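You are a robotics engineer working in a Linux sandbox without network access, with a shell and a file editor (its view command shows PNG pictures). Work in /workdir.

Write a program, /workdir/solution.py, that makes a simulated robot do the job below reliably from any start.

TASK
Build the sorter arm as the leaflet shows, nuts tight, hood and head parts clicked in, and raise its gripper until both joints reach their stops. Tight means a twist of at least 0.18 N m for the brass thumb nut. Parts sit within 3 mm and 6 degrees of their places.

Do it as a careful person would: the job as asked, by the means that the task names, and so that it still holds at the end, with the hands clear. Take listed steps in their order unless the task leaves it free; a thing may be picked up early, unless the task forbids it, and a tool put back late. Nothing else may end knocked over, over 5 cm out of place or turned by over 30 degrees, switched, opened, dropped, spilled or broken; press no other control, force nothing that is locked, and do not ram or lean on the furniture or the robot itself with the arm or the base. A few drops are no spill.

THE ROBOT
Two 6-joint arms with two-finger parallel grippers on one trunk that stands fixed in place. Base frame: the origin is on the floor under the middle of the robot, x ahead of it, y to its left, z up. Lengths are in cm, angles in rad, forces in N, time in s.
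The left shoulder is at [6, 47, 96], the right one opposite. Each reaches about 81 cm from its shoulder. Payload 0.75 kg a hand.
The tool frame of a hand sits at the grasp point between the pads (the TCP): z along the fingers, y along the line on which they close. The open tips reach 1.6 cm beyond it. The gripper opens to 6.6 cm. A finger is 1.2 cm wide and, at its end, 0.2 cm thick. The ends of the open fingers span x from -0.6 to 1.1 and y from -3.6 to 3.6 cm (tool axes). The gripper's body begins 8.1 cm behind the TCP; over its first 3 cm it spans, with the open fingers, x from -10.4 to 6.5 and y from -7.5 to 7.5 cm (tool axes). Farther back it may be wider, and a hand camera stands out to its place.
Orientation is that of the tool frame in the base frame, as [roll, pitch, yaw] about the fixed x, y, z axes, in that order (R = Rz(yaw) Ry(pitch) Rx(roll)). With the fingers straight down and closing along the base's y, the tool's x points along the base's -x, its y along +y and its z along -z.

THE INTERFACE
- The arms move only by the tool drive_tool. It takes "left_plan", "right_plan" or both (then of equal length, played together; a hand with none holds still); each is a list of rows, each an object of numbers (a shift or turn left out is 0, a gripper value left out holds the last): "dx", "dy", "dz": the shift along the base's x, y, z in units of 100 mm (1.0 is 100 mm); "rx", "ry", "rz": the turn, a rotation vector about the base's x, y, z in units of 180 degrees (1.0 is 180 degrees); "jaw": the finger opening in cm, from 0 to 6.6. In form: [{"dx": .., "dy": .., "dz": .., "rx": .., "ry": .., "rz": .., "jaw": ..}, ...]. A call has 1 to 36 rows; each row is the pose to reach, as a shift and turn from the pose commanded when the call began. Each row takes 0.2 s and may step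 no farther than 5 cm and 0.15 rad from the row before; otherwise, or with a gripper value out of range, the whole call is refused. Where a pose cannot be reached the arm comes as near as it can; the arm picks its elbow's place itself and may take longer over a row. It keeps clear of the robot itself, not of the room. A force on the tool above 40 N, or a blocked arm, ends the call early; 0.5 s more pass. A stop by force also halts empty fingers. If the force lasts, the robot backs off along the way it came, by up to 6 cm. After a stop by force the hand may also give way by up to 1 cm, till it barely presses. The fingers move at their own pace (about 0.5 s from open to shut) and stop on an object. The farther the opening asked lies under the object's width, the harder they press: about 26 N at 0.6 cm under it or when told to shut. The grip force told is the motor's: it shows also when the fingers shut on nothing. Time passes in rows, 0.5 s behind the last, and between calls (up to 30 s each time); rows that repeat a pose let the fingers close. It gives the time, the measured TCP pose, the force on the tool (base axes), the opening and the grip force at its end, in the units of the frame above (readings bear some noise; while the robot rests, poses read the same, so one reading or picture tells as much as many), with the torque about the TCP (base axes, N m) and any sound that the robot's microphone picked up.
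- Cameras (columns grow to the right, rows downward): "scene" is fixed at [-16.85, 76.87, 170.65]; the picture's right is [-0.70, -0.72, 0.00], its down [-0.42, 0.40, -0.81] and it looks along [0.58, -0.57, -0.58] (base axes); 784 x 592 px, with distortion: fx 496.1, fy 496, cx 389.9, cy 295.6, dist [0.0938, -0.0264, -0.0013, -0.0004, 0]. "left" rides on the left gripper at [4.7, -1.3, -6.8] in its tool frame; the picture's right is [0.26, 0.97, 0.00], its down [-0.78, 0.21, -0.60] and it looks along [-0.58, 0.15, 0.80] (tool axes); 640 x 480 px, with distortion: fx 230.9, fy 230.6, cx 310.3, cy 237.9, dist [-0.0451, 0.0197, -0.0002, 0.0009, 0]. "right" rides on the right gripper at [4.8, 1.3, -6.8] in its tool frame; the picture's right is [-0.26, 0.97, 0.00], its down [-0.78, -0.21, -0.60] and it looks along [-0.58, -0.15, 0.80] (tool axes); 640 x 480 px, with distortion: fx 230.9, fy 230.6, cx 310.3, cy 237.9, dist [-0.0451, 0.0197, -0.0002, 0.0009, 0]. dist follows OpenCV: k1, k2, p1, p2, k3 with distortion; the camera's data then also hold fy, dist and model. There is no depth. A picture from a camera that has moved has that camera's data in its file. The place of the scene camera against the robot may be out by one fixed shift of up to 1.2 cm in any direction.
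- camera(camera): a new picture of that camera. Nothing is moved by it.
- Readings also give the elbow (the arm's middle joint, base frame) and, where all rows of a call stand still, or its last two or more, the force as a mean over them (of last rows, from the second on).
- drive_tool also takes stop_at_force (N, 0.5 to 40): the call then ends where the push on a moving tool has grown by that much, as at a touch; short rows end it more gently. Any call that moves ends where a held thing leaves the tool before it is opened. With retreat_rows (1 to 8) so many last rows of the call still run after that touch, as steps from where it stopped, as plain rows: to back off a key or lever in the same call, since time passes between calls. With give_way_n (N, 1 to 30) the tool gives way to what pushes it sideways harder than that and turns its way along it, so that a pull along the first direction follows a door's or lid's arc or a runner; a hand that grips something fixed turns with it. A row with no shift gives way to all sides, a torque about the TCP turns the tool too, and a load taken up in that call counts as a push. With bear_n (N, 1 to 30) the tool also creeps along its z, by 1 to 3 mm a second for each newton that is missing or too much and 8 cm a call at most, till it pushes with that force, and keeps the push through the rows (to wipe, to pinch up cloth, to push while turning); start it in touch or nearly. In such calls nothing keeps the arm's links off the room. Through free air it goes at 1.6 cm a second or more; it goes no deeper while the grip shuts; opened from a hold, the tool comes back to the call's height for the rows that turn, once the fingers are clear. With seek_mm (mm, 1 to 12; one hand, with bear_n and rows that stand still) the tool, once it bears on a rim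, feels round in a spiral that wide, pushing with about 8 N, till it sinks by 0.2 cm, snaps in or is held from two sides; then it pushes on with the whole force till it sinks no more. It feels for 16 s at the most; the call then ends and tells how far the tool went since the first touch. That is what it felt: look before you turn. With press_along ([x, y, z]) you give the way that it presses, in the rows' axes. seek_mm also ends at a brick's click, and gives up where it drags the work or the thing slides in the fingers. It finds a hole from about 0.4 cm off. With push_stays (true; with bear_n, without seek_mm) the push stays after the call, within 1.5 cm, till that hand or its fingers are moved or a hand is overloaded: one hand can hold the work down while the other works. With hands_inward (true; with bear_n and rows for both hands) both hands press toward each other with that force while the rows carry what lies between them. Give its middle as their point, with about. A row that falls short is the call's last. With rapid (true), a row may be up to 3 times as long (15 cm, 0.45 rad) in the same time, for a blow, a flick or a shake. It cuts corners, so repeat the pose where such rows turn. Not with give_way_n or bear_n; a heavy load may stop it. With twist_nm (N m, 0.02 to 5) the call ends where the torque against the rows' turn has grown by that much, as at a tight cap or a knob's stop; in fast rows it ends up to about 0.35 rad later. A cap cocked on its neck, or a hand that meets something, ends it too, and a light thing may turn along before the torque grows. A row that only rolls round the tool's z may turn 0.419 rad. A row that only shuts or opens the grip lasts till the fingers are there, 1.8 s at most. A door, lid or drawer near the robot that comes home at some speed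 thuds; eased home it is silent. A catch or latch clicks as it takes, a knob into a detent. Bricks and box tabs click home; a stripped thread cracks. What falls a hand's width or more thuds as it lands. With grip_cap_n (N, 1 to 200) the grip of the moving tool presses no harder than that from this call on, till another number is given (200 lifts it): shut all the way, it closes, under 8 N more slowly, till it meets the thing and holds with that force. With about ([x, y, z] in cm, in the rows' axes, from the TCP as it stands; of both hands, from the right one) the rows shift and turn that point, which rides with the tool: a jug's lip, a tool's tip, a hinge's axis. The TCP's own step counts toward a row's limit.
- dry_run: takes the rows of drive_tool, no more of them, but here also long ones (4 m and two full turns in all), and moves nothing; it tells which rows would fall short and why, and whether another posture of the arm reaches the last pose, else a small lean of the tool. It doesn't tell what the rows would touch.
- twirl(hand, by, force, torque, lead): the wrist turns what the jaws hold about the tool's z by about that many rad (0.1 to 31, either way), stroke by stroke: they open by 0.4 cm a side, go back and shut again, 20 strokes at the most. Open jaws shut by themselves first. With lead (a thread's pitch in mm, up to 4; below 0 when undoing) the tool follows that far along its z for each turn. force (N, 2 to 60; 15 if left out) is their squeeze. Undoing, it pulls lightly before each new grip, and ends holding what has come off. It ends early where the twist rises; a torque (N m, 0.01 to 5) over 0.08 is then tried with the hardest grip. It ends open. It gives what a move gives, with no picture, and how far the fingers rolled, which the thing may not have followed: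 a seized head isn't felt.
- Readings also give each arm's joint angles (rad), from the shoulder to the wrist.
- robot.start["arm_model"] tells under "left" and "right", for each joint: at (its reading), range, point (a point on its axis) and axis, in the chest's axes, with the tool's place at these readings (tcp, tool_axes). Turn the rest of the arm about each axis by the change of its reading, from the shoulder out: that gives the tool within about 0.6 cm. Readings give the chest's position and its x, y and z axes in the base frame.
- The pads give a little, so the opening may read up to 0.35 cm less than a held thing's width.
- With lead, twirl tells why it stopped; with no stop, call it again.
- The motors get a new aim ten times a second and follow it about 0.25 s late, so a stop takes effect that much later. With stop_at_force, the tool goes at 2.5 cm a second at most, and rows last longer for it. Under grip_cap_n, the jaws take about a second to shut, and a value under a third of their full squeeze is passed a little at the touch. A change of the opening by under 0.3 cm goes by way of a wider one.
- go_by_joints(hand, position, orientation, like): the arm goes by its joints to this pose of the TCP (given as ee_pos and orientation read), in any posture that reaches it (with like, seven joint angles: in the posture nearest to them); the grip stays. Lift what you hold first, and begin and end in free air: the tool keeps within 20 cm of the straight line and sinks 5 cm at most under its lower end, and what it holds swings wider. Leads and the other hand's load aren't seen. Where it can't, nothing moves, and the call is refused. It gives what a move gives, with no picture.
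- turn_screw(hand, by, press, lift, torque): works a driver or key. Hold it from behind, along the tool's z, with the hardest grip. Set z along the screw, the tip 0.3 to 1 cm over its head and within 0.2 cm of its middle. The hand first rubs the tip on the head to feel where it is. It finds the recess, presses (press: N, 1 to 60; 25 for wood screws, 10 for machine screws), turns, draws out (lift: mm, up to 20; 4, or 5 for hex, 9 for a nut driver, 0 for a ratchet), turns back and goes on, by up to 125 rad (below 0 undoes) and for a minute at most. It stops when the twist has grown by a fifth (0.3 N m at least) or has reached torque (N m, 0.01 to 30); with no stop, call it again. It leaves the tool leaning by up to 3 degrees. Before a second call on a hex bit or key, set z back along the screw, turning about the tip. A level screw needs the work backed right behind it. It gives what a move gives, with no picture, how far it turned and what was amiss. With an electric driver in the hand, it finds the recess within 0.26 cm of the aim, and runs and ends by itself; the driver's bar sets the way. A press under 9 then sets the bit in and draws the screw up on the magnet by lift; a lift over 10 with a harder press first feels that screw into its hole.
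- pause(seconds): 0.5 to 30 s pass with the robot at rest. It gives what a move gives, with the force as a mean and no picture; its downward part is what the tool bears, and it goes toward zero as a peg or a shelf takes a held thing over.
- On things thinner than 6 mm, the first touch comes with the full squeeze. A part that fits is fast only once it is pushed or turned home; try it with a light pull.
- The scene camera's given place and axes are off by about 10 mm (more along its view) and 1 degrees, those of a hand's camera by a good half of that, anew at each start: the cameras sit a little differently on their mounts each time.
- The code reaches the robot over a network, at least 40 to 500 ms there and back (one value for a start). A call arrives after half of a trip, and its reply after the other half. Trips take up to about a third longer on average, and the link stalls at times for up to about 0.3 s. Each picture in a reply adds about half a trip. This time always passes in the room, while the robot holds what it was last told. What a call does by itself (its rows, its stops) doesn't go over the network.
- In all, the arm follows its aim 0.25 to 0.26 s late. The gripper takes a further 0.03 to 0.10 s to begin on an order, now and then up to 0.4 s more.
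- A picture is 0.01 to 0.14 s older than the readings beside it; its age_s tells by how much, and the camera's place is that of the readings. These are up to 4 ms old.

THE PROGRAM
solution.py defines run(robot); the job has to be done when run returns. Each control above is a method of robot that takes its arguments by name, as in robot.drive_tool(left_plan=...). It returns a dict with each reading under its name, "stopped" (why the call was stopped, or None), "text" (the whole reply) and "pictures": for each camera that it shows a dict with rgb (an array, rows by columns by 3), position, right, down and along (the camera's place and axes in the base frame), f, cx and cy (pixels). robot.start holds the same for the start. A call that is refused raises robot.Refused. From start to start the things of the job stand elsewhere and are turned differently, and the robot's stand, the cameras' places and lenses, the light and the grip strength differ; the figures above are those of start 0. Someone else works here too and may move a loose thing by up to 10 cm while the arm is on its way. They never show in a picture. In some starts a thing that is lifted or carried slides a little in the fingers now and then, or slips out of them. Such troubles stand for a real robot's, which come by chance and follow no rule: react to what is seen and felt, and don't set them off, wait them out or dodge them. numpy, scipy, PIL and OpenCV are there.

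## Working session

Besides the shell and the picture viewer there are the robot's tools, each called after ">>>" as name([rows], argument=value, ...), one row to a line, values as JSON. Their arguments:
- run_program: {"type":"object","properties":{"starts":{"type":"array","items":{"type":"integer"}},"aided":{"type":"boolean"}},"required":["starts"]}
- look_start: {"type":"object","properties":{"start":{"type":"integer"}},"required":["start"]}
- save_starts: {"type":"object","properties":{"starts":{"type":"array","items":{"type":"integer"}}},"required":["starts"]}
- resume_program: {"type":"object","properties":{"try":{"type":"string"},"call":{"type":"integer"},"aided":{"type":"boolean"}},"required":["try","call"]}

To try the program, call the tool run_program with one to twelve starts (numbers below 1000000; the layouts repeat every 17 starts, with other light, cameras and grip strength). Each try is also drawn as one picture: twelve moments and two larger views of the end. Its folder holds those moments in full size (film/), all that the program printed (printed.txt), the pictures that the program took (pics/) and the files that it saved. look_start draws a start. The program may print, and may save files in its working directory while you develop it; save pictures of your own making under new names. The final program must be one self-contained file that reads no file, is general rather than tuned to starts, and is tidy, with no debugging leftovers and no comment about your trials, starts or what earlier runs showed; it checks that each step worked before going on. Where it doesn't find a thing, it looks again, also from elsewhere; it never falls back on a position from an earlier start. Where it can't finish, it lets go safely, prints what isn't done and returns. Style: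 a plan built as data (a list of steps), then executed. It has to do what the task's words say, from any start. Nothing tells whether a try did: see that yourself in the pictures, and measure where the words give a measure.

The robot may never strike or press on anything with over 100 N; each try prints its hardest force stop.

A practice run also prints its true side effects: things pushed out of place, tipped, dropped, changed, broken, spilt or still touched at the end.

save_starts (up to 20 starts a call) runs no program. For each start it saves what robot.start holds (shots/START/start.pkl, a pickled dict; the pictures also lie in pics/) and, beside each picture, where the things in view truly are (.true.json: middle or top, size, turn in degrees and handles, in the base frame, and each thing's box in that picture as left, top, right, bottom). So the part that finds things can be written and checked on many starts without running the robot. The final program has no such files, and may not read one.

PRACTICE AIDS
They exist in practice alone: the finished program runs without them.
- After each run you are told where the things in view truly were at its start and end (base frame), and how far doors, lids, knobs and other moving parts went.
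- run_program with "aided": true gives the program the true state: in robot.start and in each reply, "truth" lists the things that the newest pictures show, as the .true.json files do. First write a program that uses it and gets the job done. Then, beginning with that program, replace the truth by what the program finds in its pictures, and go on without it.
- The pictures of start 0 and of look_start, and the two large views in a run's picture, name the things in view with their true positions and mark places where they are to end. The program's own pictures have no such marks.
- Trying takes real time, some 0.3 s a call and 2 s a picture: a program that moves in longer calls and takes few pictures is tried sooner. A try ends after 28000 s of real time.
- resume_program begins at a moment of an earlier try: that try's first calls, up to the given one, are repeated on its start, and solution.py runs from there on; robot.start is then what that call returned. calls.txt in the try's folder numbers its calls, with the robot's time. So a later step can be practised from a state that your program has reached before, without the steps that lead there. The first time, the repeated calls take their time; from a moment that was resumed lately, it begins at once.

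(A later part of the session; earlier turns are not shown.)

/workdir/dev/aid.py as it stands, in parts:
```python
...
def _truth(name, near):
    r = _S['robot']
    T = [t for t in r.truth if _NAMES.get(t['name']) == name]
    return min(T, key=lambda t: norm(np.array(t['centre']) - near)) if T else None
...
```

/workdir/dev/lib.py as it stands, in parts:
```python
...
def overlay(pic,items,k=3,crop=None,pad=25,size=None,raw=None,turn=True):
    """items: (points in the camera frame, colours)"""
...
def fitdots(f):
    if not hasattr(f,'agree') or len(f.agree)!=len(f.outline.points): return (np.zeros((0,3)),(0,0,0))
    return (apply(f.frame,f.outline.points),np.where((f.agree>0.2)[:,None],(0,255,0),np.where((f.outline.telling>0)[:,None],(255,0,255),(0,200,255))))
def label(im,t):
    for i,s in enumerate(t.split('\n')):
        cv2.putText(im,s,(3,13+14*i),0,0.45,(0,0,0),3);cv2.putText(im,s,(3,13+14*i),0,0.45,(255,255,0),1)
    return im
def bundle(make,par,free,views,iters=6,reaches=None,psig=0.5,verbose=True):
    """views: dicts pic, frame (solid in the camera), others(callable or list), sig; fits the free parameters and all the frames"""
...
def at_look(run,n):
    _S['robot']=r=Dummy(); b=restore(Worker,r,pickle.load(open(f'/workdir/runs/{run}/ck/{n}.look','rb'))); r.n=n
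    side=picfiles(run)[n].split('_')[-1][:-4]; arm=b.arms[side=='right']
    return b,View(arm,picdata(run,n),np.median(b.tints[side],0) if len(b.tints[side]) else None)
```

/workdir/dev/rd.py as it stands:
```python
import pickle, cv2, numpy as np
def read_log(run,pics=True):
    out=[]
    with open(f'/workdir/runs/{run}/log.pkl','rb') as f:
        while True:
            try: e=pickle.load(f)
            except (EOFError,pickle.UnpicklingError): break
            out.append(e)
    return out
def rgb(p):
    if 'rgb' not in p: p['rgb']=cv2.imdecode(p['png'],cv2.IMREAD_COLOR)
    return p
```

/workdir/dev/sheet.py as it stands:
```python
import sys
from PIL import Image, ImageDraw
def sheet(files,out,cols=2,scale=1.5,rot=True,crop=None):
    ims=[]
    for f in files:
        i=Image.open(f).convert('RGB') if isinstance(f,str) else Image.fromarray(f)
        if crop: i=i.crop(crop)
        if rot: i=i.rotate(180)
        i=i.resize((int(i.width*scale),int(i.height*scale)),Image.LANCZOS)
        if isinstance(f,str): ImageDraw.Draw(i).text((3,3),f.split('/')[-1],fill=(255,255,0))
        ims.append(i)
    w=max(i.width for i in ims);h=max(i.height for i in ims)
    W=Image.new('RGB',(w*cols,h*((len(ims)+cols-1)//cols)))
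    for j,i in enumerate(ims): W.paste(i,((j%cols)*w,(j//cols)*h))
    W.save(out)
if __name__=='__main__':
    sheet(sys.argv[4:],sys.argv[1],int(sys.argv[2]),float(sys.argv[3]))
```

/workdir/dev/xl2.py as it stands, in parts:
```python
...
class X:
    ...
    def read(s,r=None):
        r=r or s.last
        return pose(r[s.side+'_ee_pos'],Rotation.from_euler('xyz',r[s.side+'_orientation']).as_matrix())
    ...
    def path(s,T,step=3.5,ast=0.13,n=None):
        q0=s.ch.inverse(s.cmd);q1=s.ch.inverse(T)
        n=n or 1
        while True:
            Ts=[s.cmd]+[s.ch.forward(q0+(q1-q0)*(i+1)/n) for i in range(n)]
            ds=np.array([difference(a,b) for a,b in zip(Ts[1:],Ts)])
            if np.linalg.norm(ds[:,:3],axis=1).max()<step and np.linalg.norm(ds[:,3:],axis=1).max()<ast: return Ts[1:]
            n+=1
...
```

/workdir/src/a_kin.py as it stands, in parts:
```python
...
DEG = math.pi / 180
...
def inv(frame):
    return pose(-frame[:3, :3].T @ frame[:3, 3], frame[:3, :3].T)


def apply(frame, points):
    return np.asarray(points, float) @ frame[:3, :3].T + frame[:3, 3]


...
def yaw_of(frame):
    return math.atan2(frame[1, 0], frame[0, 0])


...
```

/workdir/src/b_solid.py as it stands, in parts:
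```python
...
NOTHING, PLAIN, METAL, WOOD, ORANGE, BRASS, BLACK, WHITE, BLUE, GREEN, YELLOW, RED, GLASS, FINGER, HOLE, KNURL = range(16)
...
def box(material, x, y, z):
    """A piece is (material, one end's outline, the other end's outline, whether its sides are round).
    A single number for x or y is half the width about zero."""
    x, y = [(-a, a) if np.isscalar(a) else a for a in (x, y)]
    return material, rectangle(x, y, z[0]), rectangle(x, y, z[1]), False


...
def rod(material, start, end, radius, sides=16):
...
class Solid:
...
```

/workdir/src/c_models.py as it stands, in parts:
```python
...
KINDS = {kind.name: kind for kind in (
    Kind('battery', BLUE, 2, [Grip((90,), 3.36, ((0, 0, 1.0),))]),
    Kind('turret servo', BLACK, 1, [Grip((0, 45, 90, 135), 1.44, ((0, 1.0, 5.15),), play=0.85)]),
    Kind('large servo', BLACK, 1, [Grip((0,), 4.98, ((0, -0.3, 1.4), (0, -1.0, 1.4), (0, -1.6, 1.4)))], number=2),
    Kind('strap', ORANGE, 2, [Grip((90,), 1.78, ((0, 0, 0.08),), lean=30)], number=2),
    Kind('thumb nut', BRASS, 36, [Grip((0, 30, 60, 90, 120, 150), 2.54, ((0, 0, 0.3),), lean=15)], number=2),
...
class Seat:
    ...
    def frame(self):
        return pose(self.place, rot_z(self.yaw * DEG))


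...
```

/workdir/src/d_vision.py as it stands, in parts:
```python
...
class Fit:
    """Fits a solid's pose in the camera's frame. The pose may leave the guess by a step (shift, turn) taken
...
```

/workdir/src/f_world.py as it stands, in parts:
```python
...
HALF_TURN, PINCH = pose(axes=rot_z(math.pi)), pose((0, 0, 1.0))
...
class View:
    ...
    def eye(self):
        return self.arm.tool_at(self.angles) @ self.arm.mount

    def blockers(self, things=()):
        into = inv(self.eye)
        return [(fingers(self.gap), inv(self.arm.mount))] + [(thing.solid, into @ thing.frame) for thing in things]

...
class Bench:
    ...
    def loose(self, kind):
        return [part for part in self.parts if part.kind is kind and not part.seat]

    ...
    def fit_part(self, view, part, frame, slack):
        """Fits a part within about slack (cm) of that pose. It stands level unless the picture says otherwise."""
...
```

>>> run_program(starts=[119,121,124,125,134,135], aided=true)

```text
start 119: the program ran to its end; ended at 435 s after 303 calls; force stops 0; side effects: none; picture: runs/023_start119/film.png
truly, at the start (base frame, cm): sorter arm base middle [51.5, 11.1, 81.4], turned -90.0 degrees; large servo middle [45.1, 55.2, 76.6], turned 104.0 degrees; servo strap middle [54.1, 49.5, 76.5], turned -90.0 degrees; large servo middle [45.8, 37.2, 76.6], turned 84.0 degrees; servo strap middle [59.1, 49.5, 76.5], turned -90.0 degrees; turret servo middle [46.5, -15.0, 78.4], turned -90.0 degrees; servo board middle [58.9, -39.1, 76.5], turned 91.0 degrees; battery pack middle [47.6, -21.9, 76.4], turned 89.0 degrees; brass thumb nut middle [59.2, 61.9, 75.7], turned -137.0 degrees; brass thumb nut middle [54.2, 36.1, 76.1], turned -117.0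 degrees; board hood middle [57.3, -25.5, 76.9], turned -90.0 degrees; wrist servo middle [43.1, -42.4, 76.6], turned -125.0 degrees; wrist camera middle [53.3, -32.9, 77.6], turned -11.0 degrees; claw gripper middle [44.5, -33.9, 76.5], turned -95.0 degrees; forearm middle [52.5, 3.2, 87.8], turned to -0.0 degrees (shut 0.0, open 25.0); upper arm middle [52.5, 15.2, 89.7], turned to -0.0 degrees (shut 0.0, open 30.0)
truly, at the end (base frame, cm): sorter arm base middle [52.4, 10.8, 81.4], turned -87.0 degrees; large servo middle [45.1, 55.2, 76.6], turned 104.0 degrees; servo strap middle [54.1, 49.5, 76.5], turned -90.0 degrees; large servo middle [45.8, 37.2, 76.6], turned 84.0 degrees; servo strap middle [59.1, 49.5, 76.5], turned -90.0 degrees; turret servo middle [46.5, -15.0, 78.4], turned -90.0 degrees; servo board middle [58.9, -39.1, 76.5], turned 91.0 degrees; battery pack middle [47.6, -21.9, 76.4], turned 89.0 degrees; brass thumb nut middle [59.2, 61.9, 75.7], turned -137.0 degrees; brass thumb nut middle [54.2, 36.1, 76.1], turned -117.0 degrees; board hood middle [57.3, -25.5, 76.9], turned -90.0 degrees; wrist servo middle [53.8, 3.5, 101.2], turned -87.0 degrees; wrist camera middle [53.9, 2.3, 103.9], turned -85.0 degrees; claw gripper middle [54.1, -1.4, 107.4], turned -87.0 degrees; upper arm middle [53.1, 17.5, 91.5], turned to 30.0 degrees (shut 0.0, open 30.0); grey servo tray middle [51.5, 45.5, 75.6], turned -90.0 degrees
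truly, parts that move: forearm turns from 0 (shut) to 25 (open) degrees: -0 at the start, -0 to 25 on the way, 25 at the end; upper arm turns from 0 (shut) to 30 (open) degrees: -0 at the start, -0 to 30 on the way, 30 at the end
wrist camera in its place: the right arm does not reach
wrist camera in its place: the wrist camera does not go into its place
wrist camera in its place: the wrist camera does not go into its place
arm raised to its stops: the head is not seen at the top

start 121: the program ran to its end; ended at 181 s after 122 calls; force stops 0; side effects: none; picture: runs/023_start121/film.png
truly, at the start (base frame, cm): sorter arm base middle [43.3, -3.5, 81.4], turned -90.0 degrees; large servo middle [43.3, 35.5, 76.6], turned 2.0 degrees; servo strap middle [49.1, 34.5, 76.5], turned -90.0 degrees; large servo middle [40.9, 25.5, 76.6], turned 90.0 degrees; servo strap middle [54.1, 34.5, 76.5], turned -90.0 degrees; turret servo middle [51.7, -60.4, 78.0], turned -117.0 degrees; servo board middle [52.0, -31.3, 77.0], turned -90.0 degrees; battery pack middle [44.7, -34.4, 76.4], turned 123.0 degrees; brass thumb nut middle [33.4, 31.8, 75.7], turned 96.0 degrees; brass thumb nut middle [34.6, 40.5, 75.7], turned 136.0 degrees; board hood middle [52.3, -40.5, 76.9], turned -90.0 degrees; wrist servo middle [41.7, -56.8, 76.6], turned -42.0 degrees; claw gripper middle [48.5, -48.5, 76.5], turned -178.0 degrees; upper arm middle [44.3, 0.7, 89.7], turned to -0.0 degrees (shut 0.0, open 30.0); forearm middle [44.3, -11.3, 87.8], turned to -0.0 degrees (shut 0.0, open 25.0); grey servo tray middle [46.5, 30.5, 75.6], turned -90.0 degrees
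truly, at the end (base frame, cm): sorter arm base middle [43.8, -3.5, 81.4], turned -88.0 degrees; large servo middle [43.3, 35.5, 76.6], turned 2.0 degrees; servo strap middle [49.1, 34.5, 76.5], turned -90.0 degrees; large servo middle [40.9, 25.5, 76.6], turned 90.0 degrees; servo strap middle [54.1, 34.5, 76.5], turned -90.0 degrees; turret servo middle [51.7, -60.4, 78.0], turned -117.0 degrees; servo board middle [52.0, -31.3, 77.0], turned -90.0 degrees; battery pack middle [44.7, -34.4, 76.4], turned 123.0 degrees; brass thumb nut middle [33.4, 31.8, 75.7], turned 96.0 degrees; brass thumb nut middle [34.6, 40.5, 75.7], turned 136.0 degrees; board hood middle [52.3, -40.5, 76.9], turned -90.0 degrees; wrist servo middle [45.0, -10.9, 101.2], turned -88.0 degrees; wrist camera middle [45.1, -12.0, 103.9], turned -88.0 degrees; claw gripper middle [45.2, -15.8, 107.4], turned -88.0 degrees; cream head tray middle [46.5, -39.5, 75.6], turned -90.0 degrees; forearm middle [45.0, -8.2, 99.8], turned to 25.0 degrees (shut 0.0, open 25.0)
truly, parts that move: upper arm turns from 0 (shut) to 30 (open) degrees: -0 at the start, -0 to 30 on the way, 30 at the end; forearm turns from 0 (shut) to 25 (open) degrees: -0 at the start, -0 to 25 on the way, 25 at the end

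start 124: the program ran to its end; ended at 223 s after 134 calls; force stops 0; side effects: none; picture: runs/023_start124/film.png
truly, at the start (base frame, cm): sorter arm base middle [51.5, 1.0, 81.4], turned -90.0 degrees; large servo middle [43.9, 43.9, 76.6], turned 150.0 degrees; servo strap middle [53.0, 41.6, 76.5], turned -91.0 degrees; large servo middle [44.8, 32.6, 76.6], turned 89.0 degrees; servo strap middle [58.0, 41.5, 76.5], turned -91.0 degrees; turret servo middle [45.2, -30.1, 78.4], turned 11.0 degrees; servo board middle [55.5, -25.4, 77.0], turned 148.0 degrees; battery pack middle [43.7, -54.3, 76.0], turned -20.0 degrees; brass thumb nut middle [46.6, 26.0, 76.2], turned -34.0 degrees; brass thumb nut middle [38.8, 18.3, 75.7], turned 110.0 degrees; board hood middle [54.1, -34.5, 76.9], turned 116.0 degrees; wrist servo middle [39.4, -25.5, 76.6], turned -84.0 degrees; wrist camera middle [42.7, -43.0, 77.6], turned -109.0 degrees; claw gripper middle [44.4, -37.6, 76.5], turned 178.0 degrees; forearm middle [52.5, -6.8, 87.8], turned to -0.0 degrees (shut 0.0, open 25.0); upper arm middle [52.5, 5.2, 89.7], turned to -0.0 degrees (shut 0.0, open 30.0)
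truly, at the end (base frame, cm): sorter arm base middle [51.5, 1.0, 81.4], turned -90.0 degrees; large servo middle [43.9, 43.9, 76.6], turned 150.0 degrees; servo strap middle [53.0, 41.6, 76.5], turned -91.0 degrees; large servo middle [44.8, 32.6, 76.6], turned 89.0 degrees; servo strap middle [58.0, 41.5, 76.5], turned -91.0 degrees; turret servo middle [45.1, -30.1, 78.4], turned 11.0 degrees; servo board middle [55.5, -25.4, 77.0], turned 148.0 degrees; battery pack middle [43.7, -54.3, 76.0], turned -20.0 degrees; brass thumb nut middle [46.6, 26.0, 76.2], turned -34.0 degrees; brass thumb nut middle [38.8, 18.3, 75.7], turned 110.0 degrees; board hood middle [54.0, -34.5, 76.9], turned 115.0 degrees; wrist servo middle [52.5, -6.4, 101.2], turned -90.0 degrees; wrist camera middle [52.5, -7.5, 103.9], turned -90.0 degrees; claw gripper middle [52.5, -11.3, 107.4], turned -90.0 degrees; grey servo tray middle [50.4, 37.6, 75.6], turned -90.0 degrees; cream head tray middle [51.4, -34.5, 75.6], turned -90.0 degrees
truly, parts that move: forearm turns from 0 (shut) to 25 (open) degrees: -0 at the start, -0 to 25 on the way, 25 at the end; upper arm turns from 0 (shut) to 30 (open) degrees: -0 at the start, -0 to 30 on the way, 30 at the end

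start 125: the program ran to its end; ended at 640 s after 413 calls; force stops 0; side effects: none; picture: runs/023_start125/film.png
truly, at the start (base frame, cm): sorter arm base middle [41.5, 11.1, 81.4], turned -90.0 degrees; large servo middle [36.7, 50.3, 76.6], turned -91.0 degrees; servo strap middle [44.0, 48.0, 76.5], turned -91.0 degrees; large servo middle [38.5, 36.1, 76.6], turned 10.0 degrees; servo strap middle [49.0, 47.9, 76.5], turned -91.0 degrees; turret servo middle [38.9, -15.6, 78.4], turned -178.0 degrees; servo board middle [32.5, -35.9, 76.6], turned -88.0 degrees; battery pack middle [34.2, -23.6, 76.4], turned -91.0 degrees; brass thumb nut middle [42.4, 58.0, 75.9], turned -31.0 degrees; brass thumb nut middle [36.3, 43.4, 76.1], turned 148.0 degrees; board hood middle [46.5, -25.8, 76.9], turned -91.0 degrees; wrist servo middle [33.2, -15.0, 77.0], turned 47.0 degrees; wrist camera middle [37.2, -44.3, 77.2], turned -132.0 degrees; claw gripper middle [52.7, -41.6, 76.1], turned 38.0 degrees; upper arm middle [42.5, 15.2, 89.7], turned to -0.0 degrees (shut 0.0, open 30.0); forearm middle [42.5, 3.2, 87.8], turned to -0.0 degrees (shut 0.0, open 25.0)
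truly, at the end (base frame, cm): sorter arm base middle [45.8, 10.1, 81.4], turned -76.0 degrees; large servo middle [36.7, 50.3, 76.6], turned -91.0 degrees; servo strap middle [44.0, 48.0, 76.5], turned -91.0 degrees; large servo middle [38.5, 36.1, 76.6], turned 10.0 degrees; servo strap middle [49.0, 47.9, 76.5], turned -91.0 degrees; turret servo middle [38.9, -15.6, 78.4], turned -178.0 degrees; servo board middle [32.5, -35.9, 76.6], turned -88.0 degrees; battery pack middle [34.2, -23.6, 76.4], turned -91.0 degrees; brass thumb nut middle [42.4, 58.0, 75.9], turned -31.0 degrees; brass thumb nut middle [36.3, 43.4, 76.1], turned 148.0 degrees; board hood middle [46.5, -25.8, 76.9], turned -91.0 degrees; wrist servo middle [48.5, 3.1, 101.2], turned -77.0 degrees; wrist camera middle [48.8, 2.0, 103.9], turned -75.0 degrees; claw gripper middle [49.7, -1.7, 107.4], turned -77.0 degrees; upper arm middle [45.2, 16.8, 91.5], turned to 30.0 degrees (shut 0.0, open 30.0); grey servo tray middle [41.3, 44.0, 75.6], turned -91.0 degrees
truly, parts that move: upper arm turns from 0 (shut) to 30 (open) degrees: -0 at the start, -0 to 30 on the way, 30 at the end; forearm turns from 0 (shut) to 25 (open) degrees: -0 at the start, -0 to 25 on the way, 25 at the end
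arm raised to its stops: the head is not seen at the top
arm raised to its stops: the head is not seen at the top
arm raised to its stops: the head is not seen at the top
arm raised to its stops: the head is not seen at the top
arm raised to its stops: the head is not seen at the top
arm raised to its stops: the head is not seen at the top

start 134: the program ran to its end; ended at 367 s after 202 calls; force stops 0; side effects: none; picture: runs/023_start134/film.png
truly, at the start (base frame, cm): sorter arm base middle [35.4, 5.2, 81.4], turned 83.0 degrees; large servo middle [32.0, 41.6, 76.6], turned -112.0 degrees; servo strap middle [38.3, 43.6, 76.5], turned -89.0 degrees; large servo middle [28.5, 29.9, 76.6], turned 83.0 degrees; servo strap middle [43.3, 43.7, 76.5], turned -89.0 degrees; turret servo middle [35.4, -20.6, 78.4], turned -146.0 degrees; servo board middle [43.7, -20.3, 77.0], turned -52.0 degrees; battery pack middle [28.6, -48.0, 76.0], turned -33.0 degrees; brass thumb nut middle [33.7, 53.7, 75.9], turned -99.0 degrees; brass thumb nut middle [44.5, 29.7, 76.1], turned 41.0 degrees; board hood middle [42.3, -30.5, 76.9], turned -90.0 degrees; wrist servo middle [29.1, -23.2, 77.0], turned 134.0 degrees; wrist camera middle [35.9, -27.7, 77.6], turned -21.0 degrees; claw gripper middle [41.9, -45.0, 76.1], turned 14.0 degrees; upper arm middle [33.9, 1.2, 89.7], turned to -0.0 degrees (shut 0.0, open 30.0); forearm middle [35.4, 13.1, 87.8], turned to -0.0 degrees (shut 0.0, open 25.0)
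truly, at the end (base frame, cm): sorter arm base middle [35.4, 5.2, 81.4], turned 83.0 degrees; servo strap middle [38.3, 43.6, 76.5], turned -89.0 degrees; large servo middle [28.5, 29.9, 76.6], turned 83.0 degrees; turret servo middle [35.4, -20.6, 78.4], turned -146.0 degrees; servo board middle [43.7, -20.3, 77.0], turned -52.0 degrees; battery pack middle [28.6, -48.0, 76.0], turned -33.0 degrees; brass thumb nut middle [33.7, 53.7, 75.9], turned -99.0 degrees; brass thumb nut middle [44.5, 29.7, 76.1], turned 41.0 degrees; board hood middle [42.3, -30.5, 76.9], turned -90.0 degrees; wrist servo middle [35.7, 15.8, 86.4], turned 83.0 degrees; wrist camera middle [36.1, 18.6, 87.0], turned 83.0 degrees; claw gripper middle [36.7, 23.6, 85.9], turned 83.0 degrees; grey servo tray middle [35.8, 39.5, 75.6], turned -89.0 degrees; cream head tray middle [36.5, -29.5, 75.6], turned -90.0 degrees; short five-millimetre bolt middle [50.2, 49.1, 75.3], turned -50.0 degrees; forearm middle [35.4, 13.1, 87.8], turned to -0.0 degrees (shut 0.0, open 25.0)
truly, parts that move: upper arm turns from 0 (shut) to 30 (open) degrees: -0 at the start, -0 to -0 on the way, -0 at the end; forearm turns from 0 (shut) to 25 (open) degrees: -0 at the start, -0 to -0 on the way, -0 at the end; controller power button slides from 0 (shut) to 2 (open) mm: -0 at the start, -0 to -0 on the way, -0 at the end
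arm raised to its stops: the left arm fell short
arm raised to its stops: the left arm fell short
arm raised to its stops: the left arm fell short
arm raised to its stops: the left arm fell short
arm raised to its stops: the left arm fell short
arm raised to its stops: the left arm fell short
arm raised to its stops: the left arm fell short
arm raised to its stops: the left arm fell short

start 135: the program ran to its end; ended at 182 s after 107 calls; force stops 0; side effects: none; picture: runs/023_start135/film.png
truly, at the start (base frame, cm): sorter arm base middle [36.5, 6.1, 81.4], turned -90.0 degrees; large servo middle [39.4, 32.8, 76.6], turned -12.0 degrees; servo strap middle [39.1, 44.5, 76.5], turned -90.0 degrees; large servo middle [30.9, 35.5, 76.6], turned 90.0 degrees; servo strap middle [44.1, 44.5, 76.5], turned -90.0 degrees; turret servo middle [31.6, -18.6, 78.4], turned -113.0 degrees; servo board middle [43.8, -18.6, 76.9], turned 0.0 degrees; battery pack middle [29.9, -28.5, 76.4], turned -90.0 degrees; brass thumb nut middle [30.0, 56.2, 75.7], turned 150.0 degrees; brass thumb nut middle [23.5, 44.2, 75.7], turned 134.0 degrees; board hood middle [38.4, -31.7, 76.9], turned 52.0 degrees; wrist servo middle [24.8, -15.9, 76.6], turned -25.0 degrees; wrist camera middle [39.5, -50.4, 77.2], turned 111.0 degrees; claw gripper middle [29.7, -42.4, 76.5], turned -108.0 degrees; forearm middle [37.5, -1.8, 87.8], turned to -0.0 degrees (shut 0.0, open 25.0); upper arm middle [37.5, 10.2, 89.7], turned to -0.0 degrees (shut 0.0, open 30.0)
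truly, at the end (base frame, cm): sorter arm base middle [36.5, 6.1, 81.4], turned -90.0 degrees; large servo middle [39.4, 32.8, 76.6], turned -12.0 degrees; servo strap middle [39.1, 44.5, 76.5], turned -90.0 degrees; large servo middle [30.9, 35.5, 76.6], turned 90.0 degrees; servo strap middle [44.1, 44.5, 76.5], turned -90.0 degrees; turret servo middle [31.6, -18.6, 78.4], turned -113.0 degrees; servo board middle [43.8, -18.6, 76.9], turned 0.0 degrees; battery pack middle [29.9, -28.5, 76.4], turned -90.0 degrees; brass thumb nut middle [30.0, 56.2, 75.7], turned 150.0 degrees; brass thumb nut middle [23.5, 44.2, 75.7], turned 134.0 degrees; board hood middle [38.4, -31.7, 76.9], turned 52.0 degrees; wrist servo middle [37.5, -1.3, 101.2], turned -90.0 degrees; wrist camera middle [37.5, -2.2, 103.5], turned 90.0 degrees; claw gripper middle [37.5, -6.3, 107.4], turned -90.0 degrees; grey servo tray middle [36.5, 40.5, 75.6], turned -90.0 degrees; upper arm middle [37.5, 12.7, 91.5], turned to 30.0 degrees (shut 0.0, open 30.0)
truly, parts that move: forearm turns from 0 (shut) to 25 (open) degrees: -0 at the start, -0 to 25 on the way, 25 at the end; upper arm turns from 0 (shut) to 30 (open) degrees: -0 at the start, -0 to 30 on the way, 30 at the end
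```

```bash
cd /workdir; for n in 121 124 135 119; do echo == $n; sed -n '/ lift /,$p' runs/023_start$n/notes.txt | cut -c1-170 | sed 's/sort \[[^]]*\]//' | head -24; done
```

```text
== 121
89 lift right [-0.96 0.26 -0.09] 1.00
91  head 0.70 137.64 [0.00 0.00] [3.76 -17.58 7.56]  fore -0.0
93  head 0.76 185.64 [0.00 0.00] [3.74 -17.57 7.63]  fore -0.0
93 MARK 8 side
95  under [-2.20 -1.20 0.90] [0.4 -0.5 -0.6|0.2 0.1 -0.1]  fore -0.0 uppe -0.0
98  over 0.30 [-3.30 -4.60 -2.70] [0.9 0.9 -2.5|-0.4 -0.4 -0.1]  fore 24.0 uppe 30.0
100  over 0.60 [-4.00 -4.10 -3.40] [1.2 2.0 -0.9|-0.5 -0.5 -0.2]  fore 24.6 uppe 30.0
102  over 0.90 [-4.20 -6.30 -3.10] [1.5 2.8 0.2|-0.7 -0.7 -0.1]  fore 24.9 uppe 30.0
104  over 1.20 [-5.70 -7.40 -3.50] [1.3 3.2 0.5|-1.1 -1.0 -0.0]  fore 25.0 uppe 30.0
106  over 1.50 [-6.10 -8.70 -4.90] [0.6 4.4 0.3|-1.5 -1.5 -0.0]  fore 25.0 uppe 30.0
108  over 1.80 [-7.00 -11.20 -7.20] [0.5 5.6 0.5|-1.8 -1.6 -0.1]  fore 25.0 uppe 30.0
110  over 2.10 [-6.90 -11.30 -8.40] [0.5 7.5 0.5|-1.7 -2.0 -0.1]  fore 25.0 uppe 30.0
112  over 2.40 [-6.50 -11.80 -8.70] [0.4 8.9 1.4|-1.9 -2.1 -0.2]  fore 25.0 uppe 30.0
114  over 2.70 [-6.90 -11.00 -9.10] [1.1 11.1 3.2|-2.1 -2.1 -0.3]  fore 25.0 uppe 30.0
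116  over 3.00 [-6.00 -11.60 -9.00] [1.7 10.7 6.7|-2.0 -2.2 -0.3]  fore 25.0 uppe 30.0
118  over 3.30 [-6.60 -12.10 -7.50] [2.2 12.0 9.5|-1.9 -2.2 -0.4]  fore 25.0 uppe 30.0
121  head 0.72 133.87 [30.00 25.00] [0.22 0.26 -0.21]  fore 25.0 uppe 30.0
121 MARK 9 step
122 MARK 10 step
122 FINISHED
== 124
112 lift right [-0.50 0.86 -0.09] -1.00
115  head 0.74 157.45 [0.00 0.00] [3.81 -17.57 7.66]  fore -0.0
117  head 0.70 187.66 [0.00 0.00] [3.84 -17.64 7.55]  fore -0.0
117 MARK 8 side
119  under [-3.20 -1.40 1.10] [-0.5 -0.1 -1.9|-0.2 -0.1 0.0]  fore -0.0
122  over 0.30 [-3.20 -5.90 -2.50] [1.0 3.0 -4.0|-1.0 -0.0 0.1]  fore 23.5 uppe 30.0
124  over 0.60 [-3.40 -5.70 -2.30] [1.7 4.3 -1.6|-0.9 -0.1 -0.1]  fore 24.4 uppe 30.0
126  over 0.90 [-3.50 -6.30 -1.40] [1.4 5.7 -0.1|-1.2 -0.3 -0.3]  fore 24.8 uppe 30.0
128  over 1.20 [-3.60 -7.20 -2.20] [1.3 6.0 0.2|-1.4 -0.3 -0.3]  fore 24.9 uppe 30.0
130  over 1.50 [-6.50 -9.80 -4.10] [1.3 6.6 0.4|-1.9 -0.6 -0.3]  fore 25.0 uppe 30.0
133  head 0.66 143.15 [30.00 25.00] [0.08 0.02 -0.12]  fore 25.0 uppe 30.0
133 MARK 9 step
134 MARK 10 step
134 FINISHED
== 135
90 lift right [-0.96 -0.26 -0.09] 1.00
91    !  head pan, tilt=[0.059, 1.103]
92  head 0.68 86.46 [0.00 0.63] [4.05 -17.52 7.60] 
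93    !  head pan, tilt=[0.059, 1.103]
94  head 0.74 122.07 [0.00 1.25] [3.99 -17.46 7.55]  fore -0.0
94 MARK 8 side
95    !  head pan, tilt=[0.059, 1.103]
96  under [-2.00 -1.10 2.00] [-0.9 0.6 -0.6|0.2 0.1 0.2]  fore -0.0
97    !  head pan, tilt=[0.059, 1.103]
98    !  head pan, tilt=[0.059, 1.103]
99  over 0.30 [-5.10 -7.10 -3.40] [0.9 3.7 -0.3|-0.7 -0.5 -0.1]  fore 24.7 uppe 30.0
100    !  head pan, tilt=[0.059, 1.103]
101  over 0.60 [-7.70 -9.40 -4.90] [0.7 4.3 0.3|-0.9 -0.9 -0.1]  fore 25.0 uppe 30.0
102    !  head pan, tilt=[0.059, 1.103]
103  over 0.90 [-8.60 -12.40 -6.80] [0.2 4.9 0.6|-1.1 -1.3 0.1]  fore 25.0 uppe 30.0
104    !  head pan, tilt=[0.059, 1.103]
105    !  head pan, tilt=[0.059, 1.103]
106  head 0.72 92.57 [30.00 25.00] [0.13 0.26 -0.09]  fore 25.0 uppe 30.0
106 MARK 9 step
107    !  head pan, tilt=[0.059, 1.103]
107 MARK 10 step
107 FINISHED
== 119
229 lift right [-0.26 0.96 -0.09] -1.00
232  head 0.73 135.58 [0.00 0.00] [3.78 -17.56 7.66]  fore -0.0
234  head 0.67 156.45 [0.00 0.00] [3.77 -17.59 7.62]  fore -0.0 uppe -0.0
234 MARK 8 side
236  under [-1.70 -1.60 1.20] [-0.8 -1.4 -0.6|-0.1 0.2 -0.3]  fore -0.0
239  over 0.30 [-3.60 -6.60 -1.70] [0.8 4.4 -1.9|-0.7 -0.1 -0.2]  fore 24.5 uppe 30.0
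241  over 0.60 [-4.60 -8.60 -2.10] [0.6 5.8 -0.5|-0.9 -0.1 -0.2]  fore 25.0 uppe 30.0
243  over 0.90 [-5.70 -10.90 -2.60] [0.2 6.3 -0.4|-1.4 -0.2 -0.3]  fore 25.0 uppe 30.0
245  over 1.20 [-7.30 -12.20 -4.20] [-0.6 8.7 -0.3|-1.9 -0.3 -0.4]  fore 25.0 uppe 30.0
247  over 1.50 [-6.80 -13.20 -5.00] [-1.0 10.3 -0.4|-2.3 -0.4 -0.2]  fore 25.0 uppe 30.0
249  over 1.80 [-7.50 -15.00 -5.80] [-1.0 13.5 -0.2|-2.7 -0.2 -0.3]  fore 25.0 uppe 30.0
251  over 2.10 [-6.60 -16.10 -7.50] [-0.5 14.7 1.4|-2.9 -0.4 -0.4]  fore 25.0 uppe 30.0
253  over 2.40 [-4.70 -11.90 -4.20] [-0.2 15.9 3.2|-3.0 -0.7 -0.5]  fore 25.0 uppe 30.0
255  over 2.70 [-7.40 -16.40 -6.30] [0.3 17.1 5.8|-2.8 -0.7 -0.3]  fore 25.0 uppe 30.0
257  over 3.00 [-7.40 -15.50 -7.90] [1.0 18.5 8.4|-2.9 -0.8 -0.5]  fore 25.0 uppe 30.0
259  over 3.30 [-6.50 -16.30 -7.10] [1.3 19.7 10.6|-2.9 -0.9 -0.6]  fore 25.0 uppe 30.0
262  head 0.40 80.63 [30.00 25.00] [0.71 0.93 -0.04]  fore 25.0 uppe 30.0
262 TROUBLE arm raised to its stops the head is not seen at the top
262 MARK 8 trouble
267 lift left [0.00 1.00 -0.09] -1.00
269  head 0.46 102.34 [30.00 25.00] [0.08 0.10 0.01]  fore 25.0 uppe 30.0
271  head 0.54 144.10 [30.00 25.00] [0.03 0.00 -0.11]  fore 25.0 uppe 30.0
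271 MARK 8 side
274  under [-2.20 4.50 0.60] [1.0 1.0 -0.3|0.2 0.0 0.1]  fore 25.0 uppe 30.0
```

```bash
cd /workdir && for n in 125 ; do echo == $n; sed -n '/ lift /,$p' runs/023_start$n/notes.txt | cut -c1-170 | sed 's/sort \[[^]]*\]//' | head -30; done;  sed -n '/ lift /,$p' runs/023_start134/notes.txt | cut -c1-400 | head -8; grep -E "turn|camera|at " runs/023_start135/notes.txt | head -20
```

```text
== 125
159 lift right [-0.50 0.86 -0.09] -1.00
162  head 0.75 142.16 [0.00 0.00] [3.80 -17.58 7.64]  fore 0.0
164  head 0.79 184.15 [0.00 0.00] [3.82 -17.60 7.63]  fore 0.0
164 MARK 8 side
166  under [-1.10 -2.50 1.30] [-1.2 0.3 -0.4|-0.1 -0.2 0.2]  fore 0.0 uppe -0.0
169  over 0.30 [-3.00 -7.10 -2.10] [-1.1 1.9 -2.0|-0.8 -0.0 0.1]  fore 23.8 uppe 30.0
171  over 0.60 [-3.50 -7.10 -1.90] [-0.0 2.1 -0.2|-0.8 -0.1 0.0]  fore 24.6 uppe 30.0
173  over 0.90 [-4.60 -10.70 -2.70] [-0.2 2.9 1.2|-1.0 -0.4 0.0]  fore 25.0 uppe 30.0
175  over 1.20 [-7.30 -13.50 -3.00] [-1.1 4.3 1.4|-1.5 -0.8 -0.1]  fore 25.0 uppe 30.0
177  over 1.50 [-6.00 -14.60 -4.40] [-1.3 7.3 1.2|-2.1 -0.9 -0.2]  fore 25.0 uppe 30.0
179  over 1.80 [-6.00 -15.70 -5.20] [-1.4 10.0 1.4|-2.4 -0.9 -0.4]  fore 25.0 uppe 30.0
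181  over 2.10 [-6.70 -15.90 -5.60] [-0.7 11.1 4.2|-2.5 -1.1 -0.5]  fore 25.0 uppe 30.0
183  over 2.40 [-4.20 -16.30 -6.00] [-0.4 11.9 6.5|-2.3 -1.3 -0.3]  fore 25.0 uppe 30.0
185  over 2.70 [-5.80 -15.40 -5.40] [-0.2 12.8 8.4|-2.5 -1.4 -0.3]  fore 25.0 uppe 30.0
187  over 3.00 [-6.70 -14.90 -6.00] [0.2 13.5 11.1|-2.5 -1.4 -0.4]  fore 25.0 uppe 30.0
190  head 0.45 91.39 [30.00 25.00] [0.68 1.10 -0.11]  fore 25.0 uppe 30.0
190 TROUBLE arm raised to its stops the head is not seen at the top
190 MARK 8 trouble
195 lift right [-0.86 0.50 -0.09] -1.00
198  head 0.72 106.76 [30.00 25.00] [0.23 0.21 -0.16]  fore 25.0 uppe 30.0
200  head 0.80 147.25 [30.00 25.00] [0.12 0.09 -0.08]  fore 25.0 uppe 30.0
200 MARK 8 side
202  under [-3.30 -3.70 -0.40] [-0.3 -1.1 -0.6|-0.0 -0.1 -0.3]  fore 25.0 uppe 30.0
205  over 0.30 [-3.30 -4.70 -1.70] [-0.5 2.1 0.3|-0.3 -0.3 0.1]  fore 25.0 uppe 30.0
207  over 0.60 [-5.80 -10.00 -3.30] [-1.1 3.1 0.6|-0.9 -0.6 0.1]  fore 25.0 uppe 30.0
209  over 0.90 [-6.70 -10.40 -5.60] [-1.7 4.0 0.5|-1.3 -0.9 0.2]  fore 25.0 uppe 30.0
211  over 1.20 [-6.70 -12.80 -4.70] [-2.1 4.9 0.9|-1.7 -1.2 0.2]  fore 25.0 uppe 30.0
213  over 1.50 [-6.50 -14.20 -7.20] [-2.1 8.7 0.2|-1.9 -1.6 0.0]  fore 25.0 uppe 30.0
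215  over 1.80 [-6.50 -15.00 -7.90] [-1.4 11.6 0.9|-2.0 -1.7 -0.2]  fore 25.0 uppe 30.0
217  over 2.10 [-5.90 -13.70 -8.30] [-1.2 12.5 2.3|-2.2 -1.8 -0.1]  fore 25.0 uppe 30.0
163 lift left [-0.96 -0.26 -0.09] -1.00
165  head 0.58 103.25 [0.00 0.00] [3.78 -17.63 7.54] sort [35.4, 5.2, 81.4] fore -0.0
166    !  // left hand out of reach, approached as far as the arm can: row 11 (row 11: the arm would meet the robot's body; short by 0.5 cm and 0.0 rad)
167 TROUBLE arm raised to its stops the left arm fell short
167 MARK 8 trouble
168 lift left [-0.96 -0.26 -0.09] -1.00
170  head 0.60 107.05 [0.00 0.00] [3.78 -17.59 7.56] sort [35.4, 5.2, 81.4] fore -0.0
171    !  // left hand out of reach, approached as far as the arm can: row 10 (row 10: the arm would meet the robot's body; short by 1.3 cm and 0.0 rad)
22 stock 13 wrist camera
27  turn 0.81 0.65 69.33 40.15
30  at 0.89 [-0.2 0.5 0.0|-0.1 0.3 -0.1]
30  turn 0.89 0.70 94.98 55.87
44 wrist camera right 180/0 0.24 
48  turn 0.90 0.80 44.98 42.79
50  at 0.92 [-0.2 0.8 -0.9|-0.2 0.2 -0.1]
50  turn 0.92 0.79 54.92 50.26
68  turn 0.91 0.42 113.23 1.80
71  at 0.95 [-0.1 -0.4 -0.6|-0.2 0.1 -0.4]
71  turn 0.95 0.42 140.95 1.85
```

```bash
cd /workdir/dev && python show.py 390 023_135:48 48:r 50 50:r 53 55 023_119:48 48:r 2>&1 | tail -1; grep -E "^(4[4-9]|5[0-9]|6[0-9]) " ../runs/023_start135/notes.txt | grep -v "head pan" | cut -c1-130
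```

```text
KeyError: 48
44  done 0.63 [-0.3 0.2 1.0|-0.1 -0.1 -0.3] T[-1.0 0.0 0.0|t0 0.0]
44 MARK 3 step
44 MARK 4 step
44 wrist camera right 180/0 0.24 
48  turn 0.90 0.80 44.98 42.79
50  at 0.92 [-0.2 0.8 -0.9|-0.2 0.2 -0.1]
50  turn 0.92 0.79 54.92 50.26
53  held 0.90 [-0.4 0.0 0.2|0.1 -0.1 -0.1] -0.08
53 MARK 4 held
55   see 0.77 0.79 [-0.4 -0.3 21.7|-0.1 -0.1 0.0] T[-7.1 0.0 22.0|t1 -180.0] F1
57   see 0.78 0.71 [-0.2 -0.5 12.6|-0.0 0.1 -0.1] T[-7.1 -1.0 13.0|t1 -180.0] F1
60   touch 0.76 0.70 [-0.3 0.4 0.4|0.1 0.1 -0.2] T[-5.1 0.0 0.0|t0 -180.0] F4
64  done 0.80 [-0.6 0.3 0.8|0.1 -0.1 -0.2] T[-5.1 0.0 0.0|t0 -180.0]
64 MARK 5 step
64 MARK 6 step
64 claw right -0/0 0.80 
68  turn 0.91 0.42 113.23 1.80
```

```bash
cd /workdir/dev && python show.py 390 023_135:48 48:r 50 50:r 55 55:r 64 64:r 2>&1 | tail -1
```

```text
(no output)
```

View /workdir/v/a.png

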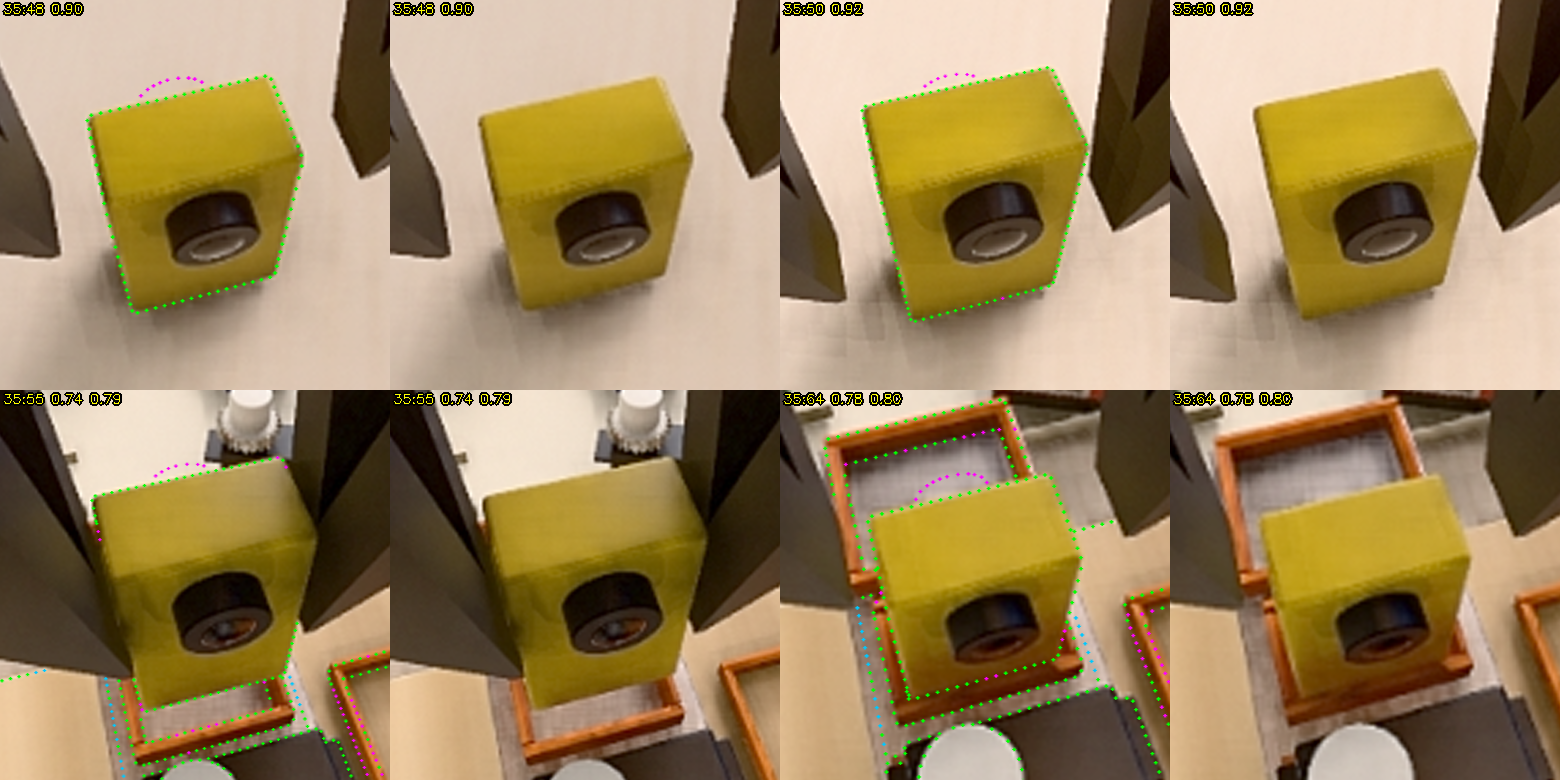

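```bash
cd /workdir/dev && cat > lens.py <<'E'
from lib import *
k=KINDS['wrist camera']; V=[]; ims=[]
for run in sorted(glob.glob('/workdir/runs/02[23]_*')):
    run=os.path.basename(run); lines=open(f'/workdir/runs/{run}/notes.txt').read().split('\n'); on=False; c=0
    for l in lines:
        w=l.split()
        if len(w)>2 and w[1] not in ('turn','at','!'): on=w[1:3]==['wrist','camera']
        if on and len(w)>1 and w[1]=='turn' and c<2:
            n=int(w[0]); b,v=at_look(run,n); p=b.loose(k)[0]; t=_truth('wrist camera',p.frame[:3,3]) if False else [t for t in b.robot.seen if t['name']=='wrist camera'][-1]
            f=p.frame if abs((yaw_of(p.frame)/DEG-t['yaw']+180)%360-180)<90 else p.frame@HALF_TURN
            fit,f=b.fit_part(v,p,f,0.3); c+=1
            facing=apply(inv(f),v.eye[:3,3])[0]>0.7
            V.append(dict(pic=v.picture,frame=inv(v.eye)@f,others=v.blockers(),facing=facing,name=f'{run[-3:]}:{n}'))
def make(p): return [box(YELLOW,p['x'],p['y'],(0,p['h'])),rod(HOLE,(p['x'],p['ly'],p['lz']),(p['e'],p['ly'],p['lz']),p['r'],24)]
par=dict(x=.68,y=1.28,h=4.38,ly=0,lz=3.4,e=1.25,r=.62)
par=bundle(make,par,['x','h','ly','lz','e','r'],V,iters=8,reaches=[8,8,6,5,4,3,2,2],verbose=False)
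S=Solid(make(par))
for v in V[:24]:
    f=Fit(v['pic'],S,v['frame'],v['frame'],[.05]*3+[.01]*3,v['others'],reaches=(2,))
    ims.append(label(overlay(v['pic'],[fitdots(f)],crop='auto',size=200,pad=10),f"{v['name']} {f.merit:.2f}"))
sheet(ims,'/workdir/v/a.png',8,1,False)
E
python lens.py
```

```text
x=0.67  h=4.52(~0.04)  ly=0.02  lz=3.65(~0.04)  e=1.18  r=0.58
```

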